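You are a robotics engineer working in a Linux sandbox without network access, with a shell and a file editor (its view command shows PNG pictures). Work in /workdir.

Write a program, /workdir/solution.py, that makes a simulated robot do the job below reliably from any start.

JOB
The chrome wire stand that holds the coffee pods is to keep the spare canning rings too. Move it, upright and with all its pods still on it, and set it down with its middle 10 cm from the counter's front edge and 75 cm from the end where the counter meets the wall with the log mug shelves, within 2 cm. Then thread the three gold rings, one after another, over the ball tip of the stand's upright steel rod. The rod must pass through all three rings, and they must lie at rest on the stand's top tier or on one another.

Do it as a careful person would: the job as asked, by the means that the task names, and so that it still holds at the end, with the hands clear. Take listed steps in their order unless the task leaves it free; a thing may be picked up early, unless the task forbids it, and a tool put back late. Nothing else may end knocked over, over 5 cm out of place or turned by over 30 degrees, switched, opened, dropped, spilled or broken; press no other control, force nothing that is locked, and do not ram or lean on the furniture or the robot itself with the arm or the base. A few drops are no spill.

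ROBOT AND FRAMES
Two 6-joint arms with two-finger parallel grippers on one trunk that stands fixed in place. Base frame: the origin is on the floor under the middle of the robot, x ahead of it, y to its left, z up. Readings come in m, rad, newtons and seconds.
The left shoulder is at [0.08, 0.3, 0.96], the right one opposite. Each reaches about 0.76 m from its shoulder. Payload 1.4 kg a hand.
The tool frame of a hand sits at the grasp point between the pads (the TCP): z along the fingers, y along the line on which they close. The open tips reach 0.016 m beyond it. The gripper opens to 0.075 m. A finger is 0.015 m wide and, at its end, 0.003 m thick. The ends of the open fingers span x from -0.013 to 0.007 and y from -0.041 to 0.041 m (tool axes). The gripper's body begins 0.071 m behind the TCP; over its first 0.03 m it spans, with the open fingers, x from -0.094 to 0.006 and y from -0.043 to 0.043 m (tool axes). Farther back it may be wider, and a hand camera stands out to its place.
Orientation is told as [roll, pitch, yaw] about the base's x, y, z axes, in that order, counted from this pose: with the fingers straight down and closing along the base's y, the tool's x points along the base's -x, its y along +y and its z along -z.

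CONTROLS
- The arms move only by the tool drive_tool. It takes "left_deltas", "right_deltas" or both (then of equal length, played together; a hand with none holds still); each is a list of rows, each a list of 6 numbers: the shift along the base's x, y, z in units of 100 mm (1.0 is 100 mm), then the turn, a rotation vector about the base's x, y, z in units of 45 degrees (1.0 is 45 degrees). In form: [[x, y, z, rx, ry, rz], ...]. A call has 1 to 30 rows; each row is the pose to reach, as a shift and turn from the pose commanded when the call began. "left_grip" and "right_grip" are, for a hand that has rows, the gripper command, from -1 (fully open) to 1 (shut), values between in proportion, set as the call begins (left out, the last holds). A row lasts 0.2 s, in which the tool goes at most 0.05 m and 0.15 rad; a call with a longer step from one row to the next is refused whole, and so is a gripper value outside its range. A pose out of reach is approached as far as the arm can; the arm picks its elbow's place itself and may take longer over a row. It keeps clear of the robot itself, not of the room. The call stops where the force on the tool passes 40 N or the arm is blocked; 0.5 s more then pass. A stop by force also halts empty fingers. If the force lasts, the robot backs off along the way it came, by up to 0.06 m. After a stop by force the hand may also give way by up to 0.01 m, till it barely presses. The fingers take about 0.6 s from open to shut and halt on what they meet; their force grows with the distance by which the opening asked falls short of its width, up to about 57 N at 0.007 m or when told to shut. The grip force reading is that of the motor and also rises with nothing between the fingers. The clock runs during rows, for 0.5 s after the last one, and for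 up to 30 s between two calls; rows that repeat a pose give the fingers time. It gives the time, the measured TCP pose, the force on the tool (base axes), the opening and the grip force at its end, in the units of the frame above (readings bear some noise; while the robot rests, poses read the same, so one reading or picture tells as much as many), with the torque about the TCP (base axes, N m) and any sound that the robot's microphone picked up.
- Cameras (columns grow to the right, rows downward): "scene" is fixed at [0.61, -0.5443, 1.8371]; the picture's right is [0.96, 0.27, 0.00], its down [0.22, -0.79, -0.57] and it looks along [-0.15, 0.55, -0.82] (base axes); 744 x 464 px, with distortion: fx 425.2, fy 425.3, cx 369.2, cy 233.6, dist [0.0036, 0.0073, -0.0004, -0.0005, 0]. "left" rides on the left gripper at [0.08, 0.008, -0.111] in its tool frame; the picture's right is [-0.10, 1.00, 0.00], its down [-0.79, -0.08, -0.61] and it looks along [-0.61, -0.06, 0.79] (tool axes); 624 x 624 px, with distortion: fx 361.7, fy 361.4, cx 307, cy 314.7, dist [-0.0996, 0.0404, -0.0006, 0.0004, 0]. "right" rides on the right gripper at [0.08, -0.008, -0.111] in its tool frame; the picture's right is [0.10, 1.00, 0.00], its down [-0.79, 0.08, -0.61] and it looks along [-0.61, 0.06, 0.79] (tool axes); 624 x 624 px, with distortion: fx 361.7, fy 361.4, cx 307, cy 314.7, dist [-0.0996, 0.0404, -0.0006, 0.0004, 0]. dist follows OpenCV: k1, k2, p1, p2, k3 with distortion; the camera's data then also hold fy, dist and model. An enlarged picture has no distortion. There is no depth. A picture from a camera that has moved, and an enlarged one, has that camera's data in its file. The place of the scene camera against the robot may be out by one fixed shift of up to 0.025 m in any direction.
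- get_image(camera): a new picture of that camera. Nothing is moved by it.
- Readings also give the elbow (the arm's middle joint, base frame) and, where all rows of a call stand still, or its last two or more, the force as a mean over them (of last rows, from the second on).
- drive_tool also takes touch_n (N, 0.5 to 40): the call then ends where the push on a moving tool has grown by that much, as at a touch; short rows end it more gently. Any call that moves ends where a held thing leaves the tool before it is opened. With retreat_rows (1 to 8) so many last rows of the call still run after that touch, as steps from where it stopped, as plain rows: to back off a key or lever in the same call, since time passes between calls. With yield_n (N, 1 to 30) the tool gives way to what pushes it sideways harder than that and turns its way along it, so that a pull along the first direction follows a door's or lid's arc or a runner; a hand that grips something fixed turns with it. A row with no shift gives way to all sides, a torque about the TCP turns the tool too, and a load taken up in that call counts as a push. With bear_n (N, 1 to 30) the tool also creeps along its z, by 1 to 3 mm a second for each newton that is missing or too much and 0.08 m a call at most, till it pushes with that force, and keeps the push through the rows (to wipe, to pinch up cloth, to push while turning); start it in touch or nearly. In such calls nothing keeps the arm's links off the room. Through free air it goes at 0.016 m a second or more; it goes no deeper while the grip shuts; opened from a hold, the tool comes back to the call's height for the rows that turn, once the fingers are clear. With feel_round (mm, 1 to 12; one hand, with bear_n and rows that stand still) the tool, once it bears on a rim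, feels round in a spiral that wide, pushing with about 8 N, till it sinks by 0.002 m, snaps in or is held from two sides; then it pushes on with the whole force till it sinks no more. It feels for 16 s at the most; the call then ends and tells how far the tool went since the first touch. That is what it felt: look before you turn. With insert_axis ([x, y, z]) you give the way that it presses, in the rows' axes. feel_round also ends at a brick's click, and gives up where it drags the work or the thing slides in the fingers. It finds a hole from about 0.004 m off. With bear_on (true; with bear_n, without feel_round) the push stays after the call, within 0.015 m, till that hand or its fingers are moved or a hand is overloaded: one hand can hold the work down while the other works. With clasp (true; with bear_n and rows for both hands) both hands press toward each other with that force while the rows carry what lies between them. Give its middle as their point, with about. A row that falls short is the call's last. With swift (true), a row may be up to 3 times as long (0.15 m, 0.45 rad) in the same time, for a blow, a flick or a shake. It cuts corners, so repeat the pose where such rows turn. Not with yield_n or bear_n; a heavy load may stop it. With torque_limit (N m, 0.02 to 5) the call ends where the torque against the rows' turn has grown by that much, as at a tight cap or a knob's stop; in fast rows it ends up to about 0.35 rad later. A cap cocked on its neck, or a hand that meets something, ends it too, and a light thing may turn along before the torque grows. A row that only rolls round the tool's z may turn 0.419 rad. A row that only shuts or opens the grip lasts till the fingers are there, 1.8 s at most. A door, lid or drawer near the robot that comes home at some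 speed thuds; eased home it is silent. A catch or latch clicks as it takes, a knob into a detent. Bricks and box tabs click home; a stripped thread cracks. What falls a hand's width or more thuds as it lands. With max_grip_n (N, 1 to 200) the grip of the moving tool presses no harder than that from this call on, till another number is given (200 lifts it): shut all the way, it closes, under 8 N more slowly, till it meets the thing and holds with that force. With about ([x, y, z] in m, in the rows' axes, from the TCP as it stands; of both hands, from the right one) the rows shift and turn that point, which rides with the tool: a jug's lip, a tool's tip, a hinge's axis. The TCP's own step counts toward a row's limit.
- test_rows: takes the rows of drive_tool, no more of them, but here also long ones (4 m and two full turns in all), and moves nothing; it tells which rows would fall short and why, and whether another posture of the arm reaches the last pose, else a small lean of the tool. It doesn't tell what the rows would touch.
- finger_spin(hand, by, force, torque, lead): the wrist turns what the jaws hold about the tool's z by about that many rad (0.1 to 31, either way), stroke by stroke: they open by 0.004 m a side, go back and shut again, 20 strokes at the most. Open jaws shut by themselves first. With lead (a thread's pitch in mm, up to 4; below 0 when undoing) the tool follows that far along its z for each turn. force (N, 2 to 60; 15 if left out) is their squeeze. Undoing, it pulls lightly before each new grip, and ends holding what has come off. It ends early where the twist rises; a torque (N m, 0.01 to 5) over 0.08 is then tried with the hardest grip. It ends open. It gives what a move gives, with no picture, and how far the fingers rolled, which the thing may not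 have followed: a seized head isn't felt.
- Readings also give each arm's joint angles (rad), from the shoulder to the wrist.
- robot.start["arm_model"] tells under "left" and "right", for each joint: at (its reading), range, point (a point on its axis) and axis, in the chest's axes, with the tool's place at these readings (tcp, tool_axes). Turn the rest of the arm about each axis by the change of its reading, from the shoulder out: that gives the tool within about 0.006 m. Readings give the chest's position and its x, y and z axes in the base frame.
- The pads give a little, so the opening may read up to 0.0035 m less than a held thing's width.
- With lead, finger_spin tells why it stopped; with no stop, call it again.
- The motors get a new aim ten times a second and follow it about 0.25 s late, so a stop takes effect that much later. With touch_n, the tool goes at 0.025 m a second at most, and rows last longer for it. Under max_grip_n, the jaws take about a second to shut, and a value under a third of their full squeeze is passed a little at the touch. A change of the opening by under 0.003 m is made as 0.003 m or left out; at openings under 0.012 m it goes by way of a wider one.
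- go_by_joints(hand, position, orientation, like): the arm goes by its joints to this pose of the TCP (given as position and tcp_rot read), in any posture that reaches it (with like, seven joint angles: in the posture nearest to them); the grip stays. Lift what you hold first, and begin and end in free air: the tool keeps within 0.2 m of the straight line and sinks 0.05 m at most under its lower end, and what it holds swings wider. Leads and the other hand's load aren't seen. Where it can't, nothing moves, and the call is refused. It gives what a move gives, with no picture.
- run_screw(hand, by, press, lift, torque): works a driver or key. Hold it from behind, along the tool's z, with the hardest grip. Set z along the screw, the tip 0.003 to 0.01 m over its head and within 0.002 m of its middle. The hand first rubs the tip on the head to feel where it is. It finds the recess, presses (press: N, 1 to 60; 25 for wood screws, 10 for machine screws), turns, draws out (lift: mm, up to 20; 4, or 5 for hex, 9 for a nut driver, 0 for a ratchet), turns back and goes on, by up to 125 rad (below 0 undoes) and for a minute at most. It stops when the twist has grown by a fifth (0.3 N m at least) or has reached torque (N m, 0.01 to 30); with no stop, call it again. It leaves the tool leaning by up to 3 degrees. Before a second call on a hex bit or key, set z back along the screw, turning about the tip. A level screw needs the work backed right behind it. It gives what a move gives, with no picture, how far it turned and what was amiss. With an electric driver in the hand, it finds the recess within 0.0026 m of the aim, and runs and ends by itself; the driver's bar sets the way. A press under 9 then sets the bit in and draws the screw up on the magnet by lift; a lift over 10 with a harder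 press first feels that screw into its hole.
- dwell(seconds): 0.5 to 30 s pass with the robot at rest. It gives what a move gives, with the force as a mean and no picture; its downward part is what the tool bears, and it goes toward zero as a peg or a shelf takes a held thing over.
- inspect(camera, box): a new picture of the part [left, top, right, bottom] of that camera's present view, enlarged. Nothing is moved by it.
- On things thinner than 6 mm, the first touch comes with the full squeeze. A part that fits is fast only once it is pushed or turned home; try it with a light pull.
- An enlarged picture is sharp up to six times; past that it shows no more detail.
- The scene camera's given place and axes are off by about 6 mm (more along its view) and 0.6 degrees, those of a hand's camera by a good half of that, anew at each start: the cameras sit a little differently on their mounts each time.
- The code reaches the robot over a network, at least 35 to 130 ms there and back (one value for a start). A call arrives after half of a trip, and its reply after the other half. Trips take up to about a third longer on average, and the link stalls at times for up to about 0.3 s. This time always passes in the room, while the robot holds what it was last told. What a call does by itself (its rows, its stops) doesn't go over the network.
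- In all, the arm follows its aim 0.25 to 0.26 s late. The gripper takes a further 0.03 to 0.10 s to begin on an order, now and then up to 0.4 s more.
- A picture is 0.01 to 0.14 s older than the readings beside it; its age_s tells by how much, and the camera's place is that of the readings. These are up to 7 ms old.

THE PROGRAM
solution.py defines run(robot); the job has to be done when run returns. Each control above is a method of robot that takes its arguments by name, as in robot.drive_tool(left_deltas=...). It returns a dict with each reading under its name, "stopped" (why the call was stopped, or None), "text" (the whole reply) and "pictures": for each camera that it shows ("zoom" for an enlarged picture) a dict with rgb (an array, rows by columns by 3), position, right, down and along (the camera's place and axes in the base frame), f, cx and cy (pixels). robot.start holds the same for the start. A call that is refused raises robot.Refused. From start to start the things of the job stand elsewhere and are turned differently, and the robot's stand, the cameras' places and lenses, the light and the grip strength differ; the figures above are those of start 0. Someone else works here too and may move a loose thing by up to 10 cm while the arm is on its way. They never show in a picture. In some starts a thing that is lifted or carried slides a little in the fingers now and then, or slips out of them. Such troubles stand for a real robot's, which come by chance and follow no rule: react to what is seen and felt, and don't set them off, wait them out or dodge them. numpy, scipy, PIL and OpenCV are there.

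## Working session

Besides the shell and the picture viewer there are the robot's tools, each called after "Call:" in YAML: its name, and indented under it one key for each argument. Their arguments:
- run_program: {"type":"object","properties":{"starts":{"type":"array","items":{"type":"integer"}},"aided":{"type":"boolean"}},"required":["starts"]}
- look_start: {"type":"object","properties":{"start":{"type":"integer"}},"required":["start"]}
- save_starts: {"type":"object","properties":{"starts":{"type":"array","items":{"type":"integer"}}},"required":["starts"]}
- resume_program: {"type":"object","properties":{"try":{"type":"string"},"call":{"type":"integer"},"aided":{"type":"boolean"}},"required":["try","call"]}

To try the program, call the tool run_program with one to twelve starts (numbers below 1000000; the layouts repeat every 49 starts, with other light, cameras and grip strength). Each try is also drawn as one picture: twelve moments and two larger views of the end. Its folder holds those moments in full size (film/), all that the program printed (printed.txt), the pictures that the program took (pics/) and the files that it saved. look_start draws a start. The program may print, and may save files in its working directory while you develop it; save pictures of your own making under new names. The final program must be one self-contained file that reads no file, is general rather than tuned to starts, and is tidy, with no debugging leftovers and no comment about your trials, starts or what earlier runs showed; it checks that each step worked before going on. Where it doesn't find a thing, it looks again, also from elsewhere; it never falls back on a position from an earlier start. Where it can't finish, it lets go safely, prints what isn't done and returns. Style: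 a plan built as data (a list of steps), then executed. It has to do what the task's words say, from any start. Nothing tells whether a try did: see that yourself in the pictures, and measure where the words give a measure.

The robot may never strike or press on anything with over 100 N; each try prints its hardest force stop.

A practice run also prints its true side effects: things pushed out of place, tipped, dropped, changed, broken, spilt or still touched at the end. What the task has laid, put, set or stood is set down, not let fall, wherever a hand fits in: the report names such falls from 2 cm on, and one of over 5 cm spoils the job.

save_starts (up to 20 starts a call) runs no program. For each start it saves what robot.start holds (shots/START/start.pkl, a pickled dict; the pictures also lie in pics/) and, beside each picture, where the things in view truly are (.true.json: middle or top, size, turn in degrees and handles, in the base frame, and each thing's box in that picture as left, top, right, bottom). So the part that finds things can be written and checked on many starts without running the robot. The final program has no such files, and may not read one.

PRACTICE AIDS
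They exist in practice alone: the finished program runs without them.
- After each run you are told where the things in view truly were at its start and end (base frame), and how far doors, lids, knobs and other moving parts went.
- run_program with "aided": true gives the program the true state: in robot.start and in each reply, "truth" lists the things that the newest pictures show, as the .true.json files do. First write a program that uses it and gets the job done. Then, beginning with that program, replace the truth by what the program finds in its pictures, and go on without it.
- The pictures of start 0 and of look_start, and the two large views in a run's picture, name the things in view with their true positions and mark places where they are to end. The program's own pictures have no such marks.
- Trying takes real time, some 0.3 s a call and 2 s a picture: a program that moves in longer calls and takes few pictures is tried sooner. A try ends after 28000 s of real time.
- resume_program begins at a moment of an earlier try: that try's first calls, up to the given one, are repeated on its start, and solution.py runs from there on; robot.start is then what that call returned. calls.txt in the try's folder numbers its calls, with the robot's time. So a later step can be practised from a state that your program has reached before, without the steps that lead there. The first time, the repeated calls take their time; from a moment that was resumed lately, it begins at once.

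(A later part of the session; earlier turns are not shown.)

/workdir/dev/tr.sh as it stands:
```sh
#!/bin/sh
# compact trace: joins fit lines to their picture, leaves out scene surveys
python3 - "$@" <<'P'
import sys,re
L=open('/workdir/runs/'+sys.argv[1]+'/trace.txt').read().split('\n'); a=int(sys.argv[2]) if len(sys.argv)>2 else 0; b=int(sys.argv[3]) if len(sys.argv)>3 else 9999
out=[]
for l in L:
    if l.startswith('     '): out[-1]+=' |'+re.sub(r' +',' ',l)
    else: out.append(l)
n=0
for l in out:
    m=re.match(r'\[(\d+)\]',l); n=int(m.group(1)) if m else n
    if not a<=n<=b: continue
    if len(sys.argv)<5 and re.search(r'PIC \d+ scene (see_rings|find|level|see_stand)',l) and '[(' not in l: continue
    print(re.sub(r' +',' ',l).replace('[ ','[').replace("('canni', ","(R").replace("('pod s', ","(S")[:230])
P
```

Call:
run_program:
  starts: [36,85,183,379,477,526]
  aided: true

```text
start 36: the program ran to its end; ended at 303 s after 216 calls; force stops 0; side effects: none; picture: runs/043_start36/film.png
truly, at the start (base frame, m): pod stand middle [0.272, 0.634, 1.035], turned 126.0 degrees; coffee counter top [1.219, -0.056, 0.91], turned -45.0 degrees; canning ring middle [0.38, 0.501, 0.917], turned 19.0 degrees; canning ring middle [0.469, 0.405, 0.917], turned -108.0 degrees; canning ring middle [0.725, 0.042, 0.917], turned 8.0 degrees; coffee pod middle [0.228, 0.638, 0.94], turned 128.0 degrees; coffee pod middle [0.267, 0.588, 0.94], turned 128.0 degrees; coffee pod middle [0.278, 0.678, 0.94], turned 127.0 degrees; coffee pod middle [0.317, 0.628, 0.94], turned 127.0 degrees; coffee cabinet left drawer middle [0.371, 0.643, 0.742], slid to 0.0 (shut 0.0, open 0.384); mug middle [0.211, 0.803, 1.345], turned 25.0 degrees
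truly, at the end (base frame, m): pod stand middle [0.598, 0.247, 1.035], turned 63.0 degrees; coffee counter top [1.219, -0.056, 0.91], turned -45.0 degrees; canning ring middle [0.602, 0.245, 1.101], turned -3.0 degrees; canning ring middle [0.599, 0.245, 1.086], turned -113.0 degrees; canning ring middle [0.599, 0.245, 1.116], turned 14.0 degrees; coffee pod middle [0.554, 0.23, 0.94], turned 64.0 degrees; coffee pod middle [0.581, 0.287, 0.94], turned 65.0 degrees; coffee pod middle [0.612, 0.203, 0.94], turned 63.0 degrees
truly, parts that move: coffee cabinet left drawer slides from 0 (shut) to 384 (open) mm: 0 at the start, 0 to 0 on the way, 0 at the end; coffee maker lid turns from 0 (shut) to 75 (open) degrees: 54.9 at the start, 54.9 to 54.9 on the way, 54.9 at the end; pendant light switch turns from -25 (shut) to 25 (open) degrees: 25 at the start, 25 to 25 on the way, 25 at the end; ceiling light switch turns from -25 (shut) to 25 (open) degrees: -25 at the start, -25 to -25 on the way, -25 at the end; coffee cabinet right drawer slides from 0 (shut) to 384 (open) mm: 0 at the start, 0 to 0 on the way, 0 at the end; sideboard left drawer slides from 0 (shut) to 384 (open) mm: 0 at the start, 0 to 0 on the way, 0 at the end
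Done: the stand is at its new place with the three rings on its rod.

start 85: the program ran to its end; ended at 297 s after 216 calls; force stops 0; side effects: none; picture: runs/043_start85/film.png
truly, at the start (base frame, m): pod stand middle [0.268, 0.637, 1.035], turned 124.0 degrees; coffee counter top [1.219, -0.056, 0.91], turned -45.0 degrees; canning ring middle [0.38, 0.501, 0.917], turned 19.0 degrees; canning ring middle [0.469, 0.405, 0.917], turned -108.0 degrees; canning ring middle [0.725, 0.042, 0.917], turned 8.0 degrees; coffee pod middle [0.224, 0.642, 0.94], turned 126.0 degrees; coffee pod middle [0.262, 0.59, 0.94], turned 126.0 degrees; coffee pod middle [0.276, 0.679, 0.94], turned 125.0 degrees; coffee pod middle [0.313, 0.628, 0.94], turned 126.0 degrees; back door lever middle [-0.165, 0.657, 0.98], turned to -0.0 degrees (shut 0.0, open 45.0); coffee cabinet left drawer middle [0.371, 0.643, 0.742], slid to 0.0 (shut 0.0, open 0.384); mug middle [0.211, 0.803, 1.345], turned 25.0 degrees
truly, at the end (base frame, m): pod stand middle [0.595, 0.246, 1.035], turned 64.0 degrees; coffee counter top [1.219, -0.056, 0.91], turned -45.0 degrees; canning ring middle [0.601, 0.245, 1.101], turned -24.0 degrees; canning ring middle [0.598, 0.245, 1.086], turned -137.0 degrees; canning ring middle [0.601, 0.247, 1.116], turned 44.0 degrees; coffee pod middle [0.552, 0.227, 0.94], turned 66.0 degrees; coffee pod middle [0.577, 0.286, 0.94], turned 66.0 degrees; coffee pod middle [0.61, 0.202, 0.94], turned 66.0 degrees; coffee pod middle [0.636, 0.26, 0.94], turned 65.0 degrees
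truly, parts that move: back door lever turns from 0 (shut) to 45 (open) degrees: -0 at the start, -0 to -0 on the way, -0 at the end; coffee cabinet left drawer slides from 0 (shut) to 384 (open) mm: 0 at the start, 0 to 0 on the way, 0 at the end; coffee maker lid turns from 0 (shut) to 75 (open) degrees: 54.9 at the start, 54.9 to 54.9 on the way, 54.9 at the end; pendant light switch turns from -25 (shut) to 25 (open) degrees: 25 at the start, 25 to 25 on the way, 25 at the end; ceiling light switch turns from -25 (shut) to 25 (open) degrees: -25 at the start, -25 to -25 on the way, -25 at the end; pod coffee maker small cup button slides from 0 (shut) to 3 (open) mm: -0 at the start, -0 to -0 on the way, -0 at the end; pod coffee maker large cup button slides from 0 (shut) to 3 (open) mm: -0 at the start, -0 to -0 on the way, -0 at the end; coffee cabinet right drawer slides from 0 (shut) to 384 (open) mm: 0 at the start, 0 to 0 on the way, 0 at the end
Done: the stand is at its new place with the three rings on its rod.

start 183: the program ran to its end; ended at 304 s after 222 calls; force stops 0; side effects: none; picture: runs/043_start183/film.png
truly, at the start (base frame, m): pod stand middle [0.272, 0.634, 1.035], turned 126.0 degrees; coffee counter top [1.219, -0.056, 0.91], turned -45.0 degrees; canning ring middle [0.38, 0.501, 0.917], turned 19.0 degrees; canning ring middle [0.469, 0.405, 0.917], turned -108.0 degrees; canning ring middle [0.725, 0.042, 0.917], turned 8.0 degrees; coffee pod middle [0.228, 0.638, 0.94], turned 128.0 degrees; coffee pod middle [0.268, 0.588, 0.94], turned 128.0 degrees; coffee pod middle [0.278, 0.678, 0.94], turned 127.0 degrees; coffee pod middle [0.317, 0.628, 0.94], turned 127.0 degrees; coffee cabinet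 left drawer middle [0.371, 0.643, 0.742], slid to 0.0 (shut 0.0, open 0.384); mug middle [0.211, 0.803, 1.345], turned 25.0 degrees
truly, at the end (base frame, m): pod stand middle [0.597, 0.245, 1.035], turned 60.0 degrees; coffee counter top [1.219, -0.056, 0.91], turned -45.0 degrees; canning ring middle [0.6, 0.245, 1.101], turned -24.0 degrees; canning ring middle [0.599, 0.245, 1.086], turned -131.0 degrees; canning ring middle [0.598, 0.245, 1.116], turned 35.0 degrees; coffee pod middle [0.553, 0.23, 0.94], turned 62.0 degrees; coffee pod middle [0.582, 0.287, 0.94], turned 62.0 degrees; coffee pod middle [0.609, 0.201, 0.94], turned 61.0 degrees; coffee pod middle [0.638, 0.257, 0.94], turned 61.0 degrees
truly, parts that move: coffee cabinet left drawer slides from 0 (shut) to 384 (open) mm: 0 at the start, 0 to 0 on the way, 0 at the end; coffee maker lid turns from 0 (shut) to 75 (open) degrees: 54.9 at the start, 54.9 to 54.9 on the way, 54.9 at the end; pendant light switch turns from -25 (shut) to 25 (open) degrees: 25 at the start, 25 to 25 on the way, 25 at the end; ceiling light switch turns from -25 (shut) to 25 (open) degrees: -25 at the start, -25 to -25 on the way, -25 at the end; pod coffee maker small cup button slides from 0 (shut) to 3 (open) mm: -0 at the start, -0 to -0 on the way, -0 at the end; pod coffee maker large cup button slides from 0 (shut) to 3 (open) mm: -0 at the start, -0 to -0 on the way, -0 at the end; coffee cabinet right drawer slides from 0 (shut) to 384 (open) mm: 0 at the start, 0 to 0 on the way, 0 at the end; sideboard left drawer slides from 0 (shut) to 384 (open) mm: 0 at the start, 0 to 0 on the way, 0 at the end
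Done: the stand is at its new place with the three rings on its rod.

start 379: the program ran to its end; ended at 342 s after 245 calls; force stops 0; side effects: none; picture: runs/043_start379/film.png
truly, at the start (base frame, m): pod stand middle [0.268, 0.637, 1.035], turned 124.0 degrees; coffee counter top [1.219, -0.056, 0.91], turned -45.0 degrees; canning ring middle [0.38, 0.501, 0.917], turned 19.0 degrees; canning ring middle [0.469, 0.405, 0.917], turned -108.0 degrees; canning ring middle [0.725, 0.042, 0.917], turned 8.0 degrees; coffee pod middle [0.224, 0.643, 0.94], turned 126.0 degrees; coffee pod middle [0.264, 0.59, 0.94], turned 126.0 degrees; coffee pod middle [0.277, 0.68, 0.94], turned 126.0 degrees; coffee pod middle [0.314, 0.628, 0.94], turned 125.0 degrees; back door lever middle [-0.165, 0.657, 0.98], turned to -0.0 degrees (shut 0.0, open 45.0); coffee cabinet left drawer middle [0.371, 0.643, 0.742], slid to 0.0 (shut 0.0, open 0.384); mug middle [0.211, 0.803, 1.345], turned 25.0 degrees
truly, at the end (base frame, m): pod stand middle [0.592, 0.253, 1.035], turned 64.0 degrees; coffee counter top [1.219, -0.056, 0.91], turned -45.0 degrees; canning ring middle [0.604, 0.256, 1.101], turned -11.0 degrees; canning ring middle [0.597, 0.254, 1.086], turned -132.0 degrees; canning ring middle [0.603, 0.254, 1.116], turned 15.0 degrees; coffee pod middle [0.55, 0.233, 0.94], turned 67.0 degrees; coffee pod middle [0.574, 0.294, 0.94], turned 66.0 degrees; coffee pod middle [0.608, 0.209, 0.94], turned 66.0 degrees; coffee pod middle [0.633, 0.267, 0.94], turned 66.0 degrees
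truly, parts that move: back door lever turns from 0 (shut) to 45 (open) degrees: -0 at the start, -0 to -0 on the way, -0 at the end; coffee cabinet left drawer slides from 0 (shut) to 384 (open) mm: 0 at the start, 0 to 0 on the way, 0 at the end; coffee maker lid turns from 0 (shut) to 75 (open) degrees: 54.9 at the start, 54.9 to 54.9 on the way, 54.9 at the end; pendant light switch turns from -25 (shut) to 25 (open) degrees: 25 at the start, 25 to 25 on the way, 25 at the end; ceiling light switch turns from -25 (shut) to 25 (open) degrees: -25 at the start, -25 to -25 on the way, -25 at the end; pod coffee maker small cup button slides from 0 (shut) to 3 (open) mm: -0 at the start, -0 to -0 on the way, -0 at the end; pod coffee maker large cup button slides from 0 (shut) to 3 (open) mm: -0 at the start, -0 to -0 on the way, -0 at the end; coffee cabinet right drawer slides from 0 (shut) to 384 (open) mm: 0 at the start, 0 to 0 on the way, 0 at the end
thread ring 1: the left hand does not see the thing where it was
Done: the stand is at its new place with the three rings on its rod.

start 477: the program ran to its end; ended at 399 s after 285 calls; force stops 0; side effects: none; picture: runs/043_start477/film.png
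truly, at the start (base frame, m): pod stand middle [0.271, 0.635, 1.035], turned 126.0 degrees; coffee counter top [1.219, -0.056, 0.91], turned -45.0 degrees; canning ring middle [0.38, 0.501, 0.917], turned 19.0 degrees; canning ring middle [0.469, 0.405, 0.917], turned -108.0 degrees; canning ring middle [0.725, 0.042, 0.917], turned 8.0 degrees; coffee pod middle [0.228, 0.638, 0.94], turned 128.0 degrees; coffee pod middle [0.268, 0.588, 0.94], turned 127.0 degrees; coffee pod middle [0.278, 0.678, 0.94], turned 127.0 degrees; coffee pod middle [0.317, 0.628, 0.94], turned 127.0 degrees; back door lever middle [-0.165, 0.657, 0.98], turned to -0.0 degrees (shut 0.0, open 45.0); coffee cabinet left drawer middle [0.371, 0.643, 0.742], slid to 0.0 (shut 0.0, open 0.384); mug middle [0.211, 0.803, 1.345], turned 25.0 degrees
truly, at the end (base frame, m): pod stand middle [0.594, 0.248, 1.035], turned 60.0 degrees; coffee counter top [1.219, -0.056, 0.91], turned -45.0 degrees; canning ring middle [0.599, 0.246, 1.101], turned -22.0 degrees; canning ring middle [0.596, 0.247, 1.086], turned -127.0 degrees; canning ring middle [0.598, 0.248, 1.116], turned 16.0 degrees; coffee pod middle [0.55, 0.233, 0.94], turned 61.0 degrees; coffee pod middle [0.58, 0.29, 0.94], turned 62.0 degrees; coffee pod middle [0.606, 0.204, 0.94], turned 61.0 degrees; coffee pod middle [0.637, 0.26, 0.94], turned 61.0 degrees
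truly, parts that move: back door lever turns from 0 (shut) to 45 (open) degrees: -0 at the start, -0 to -0 on the way, -0 at the end; coffee cabinet left drawer slides from 0 (shut) to 384 (open) mm: 0 at the start, 0 to 0 on the way, 0 at the end; coffee maker lid turns from 0 (shut) to 75 (open) degrees: 54.9 at the start, 54.9 to 54.9 on the way, 54.9 at the end; pendant light switch turns from -25 (shut) to 25 (open) degrees: 25 at the start, 25 to 25 on the way, 25 at the end; ceiling light switch turns from -25 (shut) to 25 (open) degrees: -25 at the start, -25 to -25 on the way, -25 at the end; pod coffee maker small cup button slides from 0 (shut) to 3 (open) mm: -0 at the start, -0 to -0 on the way, -0 at the end; pod coffee maker large cup button slides from 0 (shut) to 3 (open) mm: -0 at the start, -0 to -0 on the way, -0 at the end; coffee cabinet right drawer slides from 0 (shut) to 384 (open) mm: 0 at the start, 0 to 0 on the way, 0 at the end
thread ring 2: the ring has been moved
thread ring 2: the ring has been moved
Done: the stand is at its new place with the three rings on its rod.

start 526: the program ran to its end; ended at 314 s after 230 calls; force stops 0; side effects: none; picture: runs/043_start526/film.png
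truly, at the start (base frame, m): pod stand middle [0.272, 0.634, 1.035], turned 126.0 degrees; coffee counter top [1.219, -0.056, 0.91], turned -45.0 degrees; canning ring middle [0.38, 0.501, 0.917], turned 19.0 degrees; canning ring middle [0.469, 0.405, 0.917], turned -108.0 degrees; canning ring middle [0.725, 0.042, 0.917], turned 8.0 degrees; coffee pod middle [0.228, 0.638, 0.94], turned 128.0 degrees; coffee pod middle [0.268, 0.588, 0.94], turned 128.0 degrees; coffee pod middle [0.278, 0.678, 0.94], turned 127.0 degrees; coffee pod middle [0.317, 0.628, 0.94], turned 127.0 degrees; coffee cabinet left drawer middle [0.371, 0.643, 0.742], slid to 0.0 (shut 0.0, open 0.384); mug middle [0.211, 0.803, 1.345], turned 25.0 degrees
truly, at the end (base frame, m): pod stand middle [0.599, 0.247, 1.035], turned 61.0 degrees; coffee counter top [1.219, -0.056, 0.91], turned -45.0 degrees; canning ring middle [0.602, 0.247, 1.101], turned -20.0 degrees; canning ring middle [0.6, 0.246, 1.086], turned -128.0 degrees; canning ring middle [0.605, 0.248, 1.116], turned 15.0 degrees; coffee pod middle [0.555, 0.23, 0.94], turned 63.0 degrees; coffee pod middle [0.584, 0.288, 0.94], turned 63.0 degrees; coffee pod middle [0.612, 0.203, 0.94], turned 62.0 degrees
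truly, parts that move: coffee cabinet left drawer slides from 0 (shut) to 384 (open) mm: 0 at the start, 0 to 0 on the way, 0 at the end; coffee maker lid turns from 0 (shut) to 75 (open) degrees: 54.9 at the start, 54.9 to 54.9 on the way, 54.9 at the end; pendant light switch turns from -25 (shut) to 25 (open) degrees: 25 at the start, 25 to 25 on the way, 25 at the end; ceiling light switch turns from -25 (shut) to 25 (open) degrees: -25 at the start, -25 to -25 on the way, -25 at the end; pod coffee maker small cup button slides from 0 (shut) to 3 (open) mm: -0 at the start, -0 to -0 on the way, -0 at the end; pod coffee maker large cup button slides from 0 (shut) to 3 (open) mm: -0 at the start, -0 to -0 on the way, -0 at the end; coffee cabinet right drawer slides from 0 (shut) to 384 (open) mm: 0 at the start, 0 to 0 on the way, 0 at the end; sideboard left drawer slides from 0 (shut) to 384 (open) mm: 0 at the start, 0 to 0 on the way, 0 at the end
Done: the stand is at its new place with the three rings on its rod.
```

```bash
cd /workdir; cp -r dev/src dev/src_v43; for s in 36 85 183 379 477 526; do echo == $s; n=$(grep "shift_ring l" runs/043_start$s/trace.txt | tail -1 | sed 's/^\[\([0-9]*\)\].*/\1/'); sh dev/tr.sh 043_start$s $((n-8)) $((n+22)) | grep -v "withdraw\|PIC.*scene" | cut -c1-150 | head -22; done
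```

```text
== 36
[167] PIC 70 left sight<take_ring | ring_ 0.79 [728 44 924] d[2 -1 7] lean[-0.1 0.1] err[3 2 7]
[168] t=230.7 take_ring l n=4 [658 28 972] t53 y-25 g39.9 F[-13 5 -2] m6/1 
[169] PIC 71 left sight<take_ring | ring_ 0.78 [726 41 917] d[-2 -3 0] lean[0.1 0. ] err[1 -1 0]
[170] t=234.6 take_ring l n=15 [716 -2 938] t67 y-24 g39.9 F[2 0 1] m11/1 
[171] t=235.6 take_ring l n=2 [717 0 938] t67 y-24 g39.9 F[5 -2 2] m14/2 
[172] t=236.5 take_ring l n=2 [715 -1 938] t67 y-25 g40.0 F[-7 4 -1] m16/2 
[173] t=237.9 take_ring l n=3 [717 -4 943] t68 y-24 g4.8 F[2 -2 3] m22/3 
[174] t=239.2 take_ring l n=4 [717 -4 969] t70 y-24 g4.7 F[-1 1 -1] m15/1 
[175] t=242.0 shift_ring l n=11 [669 92 962] t62 y-4 g4.7 F[7 -4 0] m9/1 
[176] t=244.6 lay_ring l n=10 [672 89 941] t68 y-4 g4.6 F[2 0 2] m15/2 
[177] t=245.9 lay_ring l n=3 [670 90 937] t68 y-4 g19.6 F[1 0 1] m10/1 
[178] t=248.5 lay_ring l n=10 [620 94 972] t67 y-4 g19.6 F[7 -3 0] m9/1 
[185] t=257.9 take_ring l n=3 [199 155 936] t17 y-48 g39.6 F[0 0 -1] m0/0 
[186] t=264.0 take_ring l n=28 [678 88 972] t54 y-7 g39.6 F[-8 3 -1] m5/1 
[187] PIC 76 left sight<take_ring | ring_ 0.84 [685 135 917] d[2 4 -1] lean[-0.1 0.6] err[4 8 0]
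[188] t=265.9 take_ring l n=4 [678 91 948] t51 y-7 g39.6 F[-15 5 -2] m2/0 
[189] t=266.9 take_ring l n=2 [678 90 957] t52 y-8 g39.6 F[2 -1 -1] m11/1 
[190] PIC 77 left sight<take_ring | ring_ 0.83 [685 134 918] d[0 -1 1] lean[0. 0.1] err[4 7 1]
[191] t=269.6 take_ring l n=9 [680 88 937] t50 y-8 g39.6 F[-8 2 0] m10/1 
[192] t=270.6 take_ring l n=2 [681 88 937] t50 y-8 g39.6 F[6 -3 4] m13/1 
[193] t=271.5 take_ring l n=2 [680 88 937] t51 y-8 g39.6 F[6 -3 6] m19/3 
[194] t=272.9 take_ring l n=3 [680 90 937] t50 y-8 g4.4 F[-8 4 0] m19/2 
== 85
[165] PIC 71 left sight<take_ring | ring_ 0.74 [719 40 924] d[-1 2 6] lean[-0.2 0. ] err[-6 -2 7]
[166] t=223.2 take_ring l n=6 [673 26 962] t56 y-25 g40.0 F[-5 2 -2] m5/0 
[167] t=224.1 take_ring l n=2 [676 25 984] t57 y-25 g40.0 F[7 -4 1] m2/0 
[168] t=225.2 take_ring l n=3 [674 25 971] t56 y-25 g40.0 F[9 -5 2] m12/1 
[169] PIC 72 left sight<take_ring | ring_ 0.79 [721 38 919] d[1 -1 1] lean[-0.4 -0. ] err[-4 -4 2]
[170] t=228.2 take_ring l n=10 [704 10 939] t63 y-25 g40.0 F[3 -1 2] m7/1 
[171] t=229.7 take_ring l n=3 [704 10 940] t63 y-25 g7.0 F[-6 4 0] m8/1 
[172] t=231.1 take_ring l n=4 [704 11 960] t64 y-24 g7.0 F[14 -7 0] m16/2 
[173] t=233.8 shift_ring l n=11 [651 97 964] t55 y-4 g6.4 F[7 -3 0] m9/1 
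[174] t=236.6 lay_ring l n=11 [654 94 939] t61 y-4 g6.1 F[2 -1 2] m10/1 
[175] t=237.9 lay_ring l n=3 [654 94 939] t61 y-4 g20.2 F[-1 1 2] m9/1 
[176] t=240.5 lay_ring l n=10 [604 97 974] t61 y-4 g20.2 F[6 -2 1] m8/1 
[185] t=254.3 take_ring l n=3 [198 157 945] t18 y-48 g40.3 F[0 0 0] m1/0 
[186] t=260.1 take_ring l n=25 [651 95 984] t49 y-8 g40.3 F[4 -2 1] m6/1 
[187] PIC 78 left sight<take_ring | ring_ 0.82 [657 129 914] d[-1 2 -3] lean[0.4 0.9] err[-6 -2 -3]
[188] t=261.7 take_ring l n=4 [648 98 959] t47 y-8 g40.3 F[9 -4 3] m8/1 
[189] t=262.8 take_ring l n=2 [649 98 966] t48 y-8 g40.3 F[-6 3 -2] m6/1 
[190] PIC 79 left sight<take_ring | ring_ 0.83 [657 128 916] d[-1 -2 -1] lean[0.1 0.1] err[-6 -3 -1]
[191] t=264.9 take_ring l n=6 [648 94 938] t47 y-8 g40.3 F[8 -3 0] m4/1 
[192] t=266.2 take_ring l n=3 [648 95 937] t48 y-8 g5.8 F[7 -2 3] m4/1 
[193] t=267.5 take_ring l n=4 [648 96 973] t48 y-8 g5.8 F[-8 4 -2] m7/1 
[194] PIC 80 left see_held_ring<take_ring [(R[0.656, 0.133, 0.954], 1)] | ring_ 0.74 [651 129 954] d[-6 1 1] lean[-0.6 -0.8] err[-5 -4 0]
== 183
[164] PIC 74 left sight<take_ring | ring_ 0.73 [734 42 924] d[2 3 7] lean[-0.5 0. ] err[9 0 7]
[165] t=225.7 take_ring l n=5 [678 23 963] t57 y-25 g39.9 F[-7 2 -1] m4/0 
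[166] t=226.8 take_ring l n=2 [677 24 972] t57 y-25 g39.9 F[-11 5 -4] m8/1 
[167] PIC 75 left sight<take_ring | ring_ 0.76 [735 41 918] d[1 0 0] lean[0.1 -0.1] err[10 -1 1]
[168] t=230.0 take_ring l n=11 [708 9 940] t64 y-25 g39.9 F[-5 2 -1] m8/1 
[169] t=231.1 take_ring l n=2 [708 9 938] t64 y-24 g39.9 F[-5 2 2] m8/1 
[170] t=232.7 take_ring l n=3 [708 10 939] t63 y-24 g6.6 F[-9 5 0] m10/1 
[171] t=234.1 take_ring l n=4 [707 11 962] t65 y-24 g6.6 F[3 -1 -2] m17/2 
[172] t=236.9 shift_ring l n=11 [656 92 963] t55 y-5 g6.6 F[12 -5 2] m10/1 
[173] t=239.7 lay_ring l n=11 [657 92 937] t61 y-4 g6.3 F[2 -1 2] m10/1 
[174] t=241.1 lay_ring l n=3 [657 91 937] t61 y-4 g20.5 F[3 -1 2] m9/1 
[175] t=243.7 lay_ring l n=10 [607 94 974] t61 y-4 g20.5 F[5 -3 1] m7/1 
[184] t=253.7 take_ring l n=3 [201 159 940] t17 y-47 g40.3 F[0 0 0] m0/0 
[185] t=259.4 take_ring l n=25 [657 90 981] t49 y-8 g40.3 F[7 -3 2] m7/1 
[186] PIC 82 left sight<take_ring | ring_ 0.80 [672 129 915] d[0 3 -3] lean[0.3 0.9] err[8 1 -2]
[187] t=261.2 take_ring l n=4 [654 94 954] t47 y-8 g40.3 F[10 -4 2] m8/1 
[188] t=262.2 take_ring l n=2 [653 93 968] t48 y-8 g40.3 F[13 -5 4] m1/0 
[189] t=263.2 take_ring l n=2 [654 94 954] t47 y-8 g40.3 F[-13 5 -4] m4/0 
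[190] PIC 83 left sight<take_ring | ring_ 0.80 [672 130 916] d[-1 0 -1] lean[0. 0.] err[8 2 -1]
[191] t=265.4 take_ring l n=6 [652 93 937] t48 y-8 g40.6 F[7 -2 4] m1/0 
[192] t=266.4 take_ring l n=2 [653 94 936] t48 y-8 g40.6 F[6 -4 7] m14/1 
[193] t=268.0 take_ring l n=3 [653 95 936] t48 y-8 g6.3 F[-2 1 3] m14/1 
== 379
[187] t=262.3 take_ring l n=27 [657 32 981] t53 y-24 g40.0 F[-8 4 -2] m6/0 
[188] PIC 85 left sight<take_ring | ring_ 0.79 [705 62 924] d[0 0 6] lean[-0.2 -0.2] err[-20 20 7]
[189] t=264.1 take_ring l n=4 [654 30 978] t52 y-25 g40.0 F[2 -1 2] m7/1 
[190] PIC 86 left sight<take_ring | ring_ 0.78 [704 59 918] d[-1 -3 0] lean[0. 0.] err[-21 17 1]
[191] t=268.2 take_ring l n=15 [713 -1 938] t66 y-23 g40.0 F[-11 5 0] m9/1 
[192] t=269.2 take_ring l n=2 [713 1 938] t66 y-24 g40.0 F[-4 1 0] m10/1 
[193] t=270.7 take_ring l n=3 [714 0 944] t67 y-24 g4.1 F[2 -1 2] m17/2 
[194] t=272.1 take_ring l n=4 [713 1 962] t68 y-24 g4.1 F[6 -3 -1] m19/2 
[195] t=274.7 shift_ring l n=10 [665 90 962] t62 y-3 g4.1 F[11 -6 1] m9/1 
[196] t=277.1 lay_ring l n=9 [667 87 942] t67 y-3 g4.1 F[1 0 3] m14/1 
[197] t=278.5 lay_ring l n=3 [667 87 941] t67 y-3 g20.4 F[-1 0 2] m14/1 
[198] t=281.2 lay_ring l n=10 [617 91 977] t66 y-3 g20.4 F[5 -3 1] m8/1 
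[207] t=290.9 take_ring l n=3 [200 158 940] t17 y-47 g40.3 F[0 1 0] m1/0 
[208] t=297.0 take_ring l n=27 [672 82 979] t53 y-7 g40.3 F[-14 6 -4] m8/1 
[209] PIC 93 left sight<take_ring | ring_ 0.83 [657 151 916] d[0 5 -2] lean[0. 0.6] err[-19 26 -1]
[210] t=298.7 take_ring l n=4 [670 90 961] t50 y-7 g40.3 F[-14 5 -3] m7/1 
[211] PIC 94 left sight<take_ring | ring_ 0.84 [657 150 917] d[0 -1 -1] lean[0.1 0.2] err[-19 25 0]
[212] t=301.2 take_ring l n=8 [672 86 937] t49 y-7 g40.3 F[1 -1 3] m13/1 
[213] t=302.2 take_ring l n=2 [671 87 937] t49 y-7 g40.3 F[-8 3 -2] m11/2 
[214] t=303.2 take_ring l n=2 [672 87 937] t49 y-7 g40.3 F[-6 1 -1] m13/2 
[215] t=304.6 take_ring l n=3 [673 91 937] t49 y-7 g4.4 F[6 -3 4] m13/2 
[216] t=306.0 take_ring l n=4 [672 91 968] t51 y-7 g4.4 F[2 -1 -1] m11/1 
== 477
[227] PIC 112 left sight<take_ring | ring_ 0.80 [740 41 923] d[2 0 6] lean[-0.4 -0.1] err[15 -1 6]
[228] t=321.2 take_ring l n=3 [654 34 976] t52 y-24 g40.2 F[0 -1 1] m7/1 
[229] PIC 113 left sight<take_ring | ring_ 0.80 [738 40 917] d[-1 -1 0] lean[0.2 0.1] err[13 -2 0]
[230] t=325.1 take_ring l n=15 [711 7 941] t65 y-23 g40.2 F[-8 3 0] m9/1 
[231] t=326.0 take_ring l n=2 [711 7 941] t65 y-23 g40.2 F[3 -1 1] m13/1 
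[232] t=326.9 take_ring l n=2 [712 7 938] t65 y-24 g39.8 F[-9 5 0] m12/1 
[233] t=328.3 take_ring l n=3 [713 6 944] t66 y-24 g4.3 F[-8 4 1] m18/2 
[234] t=329.7 take_ring l n=4 [712 6 968] t68 y-24 g4.3 F[-9 4 -3] m18/2 
[235] t=332.4 shift_ring l n=11 [660 95 963] t63 y-3 g4.3 F[6 -2 0] m11/1 
[236] t=334.4 lay_ring l n=7 [660 93 941] t65 y-3 g4.3 F[0 0 3] m13/1 
[237] t=335.7 lay_ring l n=3 [661 94 939] t65 y-3 g20.3 F[0 0 2] m11/1 
[238] t=338.3 lay_ring l n=10 [611 96 976] t65 y-3 g20.3 F[5 -2 0] m7/1 
[246] t=347.7 take_ring l n=3 [201 159 940] t17 y-46 g40.2 F[0 0 0] m0/0 
[247] t=353.6 take_ring l n=26 [666 94 974] t50 y-6 g40.2 F[10 -4 2] m2/0 
[248] PIC 119 left sight<take_ring | ring_ 0.83 [684 135 916] d[1 4 -1] lean[0. 0.6] err[14 4 -1]
[249] t=354.8 take_ring l n=2 [662 99 954] t47 y-6 g40.2 F[2 -2 0] m2/0 
[250] t=355.8 take_ring l n=2 [664 98 976] t49 y-7 g40.2 F[3 -1 2] m8/1 
[251] t=356.7 take_ring l n=2 [662 98 951] t47 y-7 g40.2 F[1 -1 1] m2/0 
[252] PIC 120 left sight<take_ring | ring_ 0.80 [684 134 917] d[0 -2 0] lean[-0. 0.1] err[14 3 0]
[253] t=358.0 take_ring l n=2 [664 96 963] t49 y-6 g40.2 F[-4 1 -2] m5/1 
[254] t=358.9 take_ring l n=2 [664 97 959] t48 y-6 g40.2 F[2 -1 0] m1/0 
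[255] PIC 121 left sight<take_ring | ring_ 0.84 [684 134 918] d[0 0 0] lean[-0. -0.1] err[14 3 1]
== 526
[164] t=224.2 take_ring l n=3 [200 159 937] t17 y-47 g39.5 F[-1 0 0] m0/0 
[165] t=230.0 take_ring l n=26 [651 34 986] t53 y-25 g39.5 F[-6 3 -1] m5/0 
[166] PIC 75 left sight<take_ring | ring_ 0.77 [724 44 923] d[0 0 5] lean[-0.1 0.1] err[-1 2 6]
[167] t=231.6 take_ring l n=3 [651 31 981] t52 y-25 g39.5 F[-8 4 -3] m7/1 
[168] PIC 76 left sight<take_ring | ring_ 0.78 [723 41 917] d[-1 -3 0] lean[0. -0.] err[-2 -1 0]
[169] t=235.5 take_ring l n=15 [710 1 938] t66 y-24 g39.5 F[4 -2 2] m11/2 
[170] t=236.9 take_ring l n=3 [711 1 944] t66 y-24 g4.2 F[-7 4 0] m16/2 
[171] t=238.3 take_ring l n=4 [711 1 968] t67 y-24 g4.2 F[2 -2 0] m17/2 
[172] t=241.3 shift_ring l n=12 [663 92 964] t63 y-4 g4.2 F[6 -2 0] m11/1 
[173] t=243.3 lay_ring l n=7 [664 90 941] t66 y-4 g4.2 F[-2 0 3] m14/1 
[174] t=244.7 lay_ring l n=3 [664 90 938] t66 y-4 g20.1 F[1 1 1] m10/1 
[175] t=247.2 lay_ring l n=10 [614 92 974] t66 y-4 g20.1 F[5 -2 0] m7/1 
[185] t=257.9 take_ring l n=3 [200 156 942] t18 y-48 g40.3 F[0 -1 1] m0/0 
[186] t=263.7 take_ring l n=26 [670 87 981] t52 y-8 g40.3 F[-6 2 -1] m6/1 
[187] PIC 84 left sight<take_ring | ring_ 0.79 [675 133 917] d[1 3 -1] lean[0.1 0.7] err[0 5 0]
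[188] t=265.2 take_ring l n=3 [665 95 948] t48 y-8 g40.3 F[6 -3 2] m3/0 
[189] t=266.2 take_ring l n=2 [667 92 967] t50 y-8 g40.3 F[-5 3 -2] m5/0 
[190] t=267.2 take_ring l n=2 [666 93 946] t48 y-8 g40.3 F[4 -2 1] m7/1 
[191] PIC 85 left sight<take_ring | ring_ 0.79 [675 131 918] d[0 -2 0] lean[-0.2 0.1] err[0 3 1]
[192] t=268.8 take_ring l n=3 [666 90 955] t49 y-8 g40.3 F[8 -3 2] m11/1 
[193] t=269.8 take_ring l n=2 [666 91 951] t49 y-8 g40.3 F[8 -3 2] m9/1 
[194] t=270.7 take_ring l n=2 [667 90 970] t50 y-8 g40.3 F[-7 3 -1] m8/1 
```

```bash
cd /workdir; cat dev/scan.py; python3 dev/scan.py 043; sh dev/tr.sh 043_start477 118 185 | cut -c1-190
```

```text
import re,glob,sys
for f in sorted(sum((glob.glob(f'/workdir/runs/{p}*/trace.txt') for p in sys.argv[1:]),[])):
    L=open(f).read().split('\n'); out=[]; tilt=0; prev=''
    for k,a in enumerate(L):
        for t in re.findall(r"\('pod s', \[.*?\], (\d+)\)",a): tilt=max(tilt,int(t))
        m=re.search(r'PIC (\d+) (\w+) (see_held_\w+)<(\w+)',a)
        if m:
            fits=[]
            for b in L[k+1:k+5]:
                if not b.startswith('     '): break
                mm=re.search(r'(\S+) ([\d.]+) \[.*?\] d\[(.*?)\] lean\[(.*?)\]',b); fits.append((float(mm.group(2)),[int(x) for x in mm.group(3).split()],mm.group(4)))
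            s,d,l=max(fits); n=sum(x*x for x in d)**.5
            if n>(7 if 'ring' in m.group(3) and m.group(4)!='take_ring' else 13) or s<.42: out.append(f"{m.group(1)}{m.group(3)[8:]}<{m.group(4)[:5]} {s} {d}")
        if 'STOP' in a or '!!!' in a and 'Done' not in a: out.append(a[:90])
    rt=max([int(t) for t in re.findall(r"\('canni', \[.*?\], (\d+)\)",'\n'.join(L))]+[0])
    print(f.split('/')[3],f'tilt S{tilt} R{rt}',' | '.join(out))
043_start183 tilt S1 R16 22_stand<carry 0.53 [16, -6, -2]
043_start36 tilt S1 R15 22_stand<carry 0.46 [16, -11, 4]
043_start379 tilt S2 R15 23_stand<carry 0.59 [16, -9, 0] | !!! thread ring 1: the left hand does not see the thing where it was
043_start477 tilt S1 R14 !!! thread ring 2: the ring has been moved | !!! thread ring 2: the ring has been moved
043_start526 tilt S1 R16 22_stand<carry 0.52 [19, -6, 0]
043_start85 tilt S1 R16 22_stand<carry 0.52 [18, 2, -1]
[118] PIC 48 left see_top_ring<look_at_stack | ring_ 0.74 [608 248 1085] d[2 -1 0] lean[0.3 0. ] err[12 1 -1] | ring_ 0.74 [608 248 1085] d[2 -1 -15] lean[0.3 0. ] err[12 1 -1] | ring_ 0.20 
[119] t=145.7 withdraw l n=18 [202 157 934] t17 y-46 g74.9 F[0 0 2] m3/0 
[126] t=153.7 take_ring l n=3 [202 158 934] t18 y-46 g39.8 F[0 0 -1] m0/0 
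[127] t=159.3 take_ring l n=25 [357 524 966] t47 y34 g39.8 F[-4 -2 -1] m4/0 
[128] PIC 54 left sight<take_ring [(R[0.394, 0.582, 0.917], 0)] | ring_ 0.47 [375 552 931] d[-17 48 14] lean[-1.6 7.6] err[-19 -30 14] | ring_ 0.81 [397 579 916] d[5 75 -1] lean[0.7 -0.2] er
!!! thread ring 2: the ring has been moved
[129] PIC 55 scene stand_has_moved<let_go [(R[0.397, 0.597, 0.917], 0)]
[130] t=165.8 withdraw l n=26 [201 158 933] t17 y-47 g39.8 F[0 1 0] m3/0 
[137] t=170.1 search l n=5 [230 133 1021] t24 y-44 g39.8 F[-1 2 -4] m3/0 
[138] t=173.3 search l n=13 [262 159 1123] t38 y10 g39.8 F[2 -1 3] m1/0 
[142] PIC 64 left find<search 
[143] PIC 65 left see_rings<find | ring_ 0.85 [742 19 931] d[-36 9 13] lean[-2.1 -0.8] err[17 -23 14]
[144] PIC 66 left see_rings<find | ring_ 0.00 [653 556 917] d[0 0 0] lean[0. 0.] err[256 -41 0]
[145] t=177.8 search l n=9 [312 300 1122] t38 y45 g39.8 F[-2 0 -2] m3/0 
[150] PIC 71 left find<search 
[151] PIC 72 left see_rings<find | ring_ 0.86 [423 605 928] d[-4 -8 10] lean[-1.1 -2.4] err[26 8 11]
[152] t=184.9 search l n=22 [202 158 932] t15 y-45 g39.8 F[-2 0 2] m3/0 
[153] t=186.3 look_at_stack l n=3 [201 158 931] t15 y-45 g74.9 F[0 0 2] m2/0 
[154] t=190.1 look_at_stack l n=16 [456 264 1162] t42 y-5 g74.9 F[-3 0 -5] m2/1 
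[155] PIC 73 left sight<orient | stand 0.68 [620 258 919] d[15 9 9] lean[-2.9 -2.6] err[20 4 8]
[156] PIC 74 left see_top_ring<look_at_stack | ring_ 0.73 [608 248 1085] d[2 -1 0] lean[0.3 0.2] err[12 1 -1] | ring_ 0.73 [608 248 1085] d[2 -1 -15] lean[0.3 0.1] err[12 1 -1] | ring_ 0.00 
[157] t=195.8 withdraw l n=19 [202 159 934] t17 y-46 g74.9 F[-1 0 1] m3/0 
[159] t=201.9 take_ring l n=3 [202 159 934] t17 y-46 g39.8 F[0 1 0] m0/0 
[160] t=207.8 take_ring l n=27 [393 641 969] t48 y45 g39.8 F[-3 -4 -1] m4/0 
[161] PIC 75 left sight<take_ring | ring_ 0.84 [397 608 917] d[-35 -15 0] lean[0.4 -0.5] err[0 11 0]
!!! thread ring 2: the ring has been moved
[162] PIC 76 scene stand_has_moved<let_go 
[163] t=214.7 withdraw l n=29 [202 157 934] t18 y-46 g39.8 F[0 0 2] m3/1 
[170] t=219.2 search l n=5 [232 133 1022] t25 y-44 g39.8 F[-1 0 -2] m2/0 
[171] t=222.4 search l n=13 [262 159 1122] t38 y10 g39.8 F[1 -2 3] m1/1 
[175] PIC 85 left find<search 
[176] PIC 86 left see_rings<find | ring_ 0.85 [742 19 931] d[-36 8 14] lean[-2.2 -0.8] err[17 -23 14]
[177] PIC 87 left see_rings<find | ring_ 0.00 [653 556 917] d[0 0 0] lean[0. 0.] err[256 -41 0]
[178] t=226.8 search l n=9 [314 300 1123] t39 y45 g39.8 F[1 -2 0] m1/0 
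[183] PIC 92 left find<search 
[184] PIC 93 left see_rings<find | ring_ 0.86 [423 605 928] d[-4 -8 11] lean[-1. -2.4] err[26 8 11]
[185] t=233.8 search l n=22 [201 160 930] t14 y-45 g39.8 F[-2 1 0] m1/0 
```

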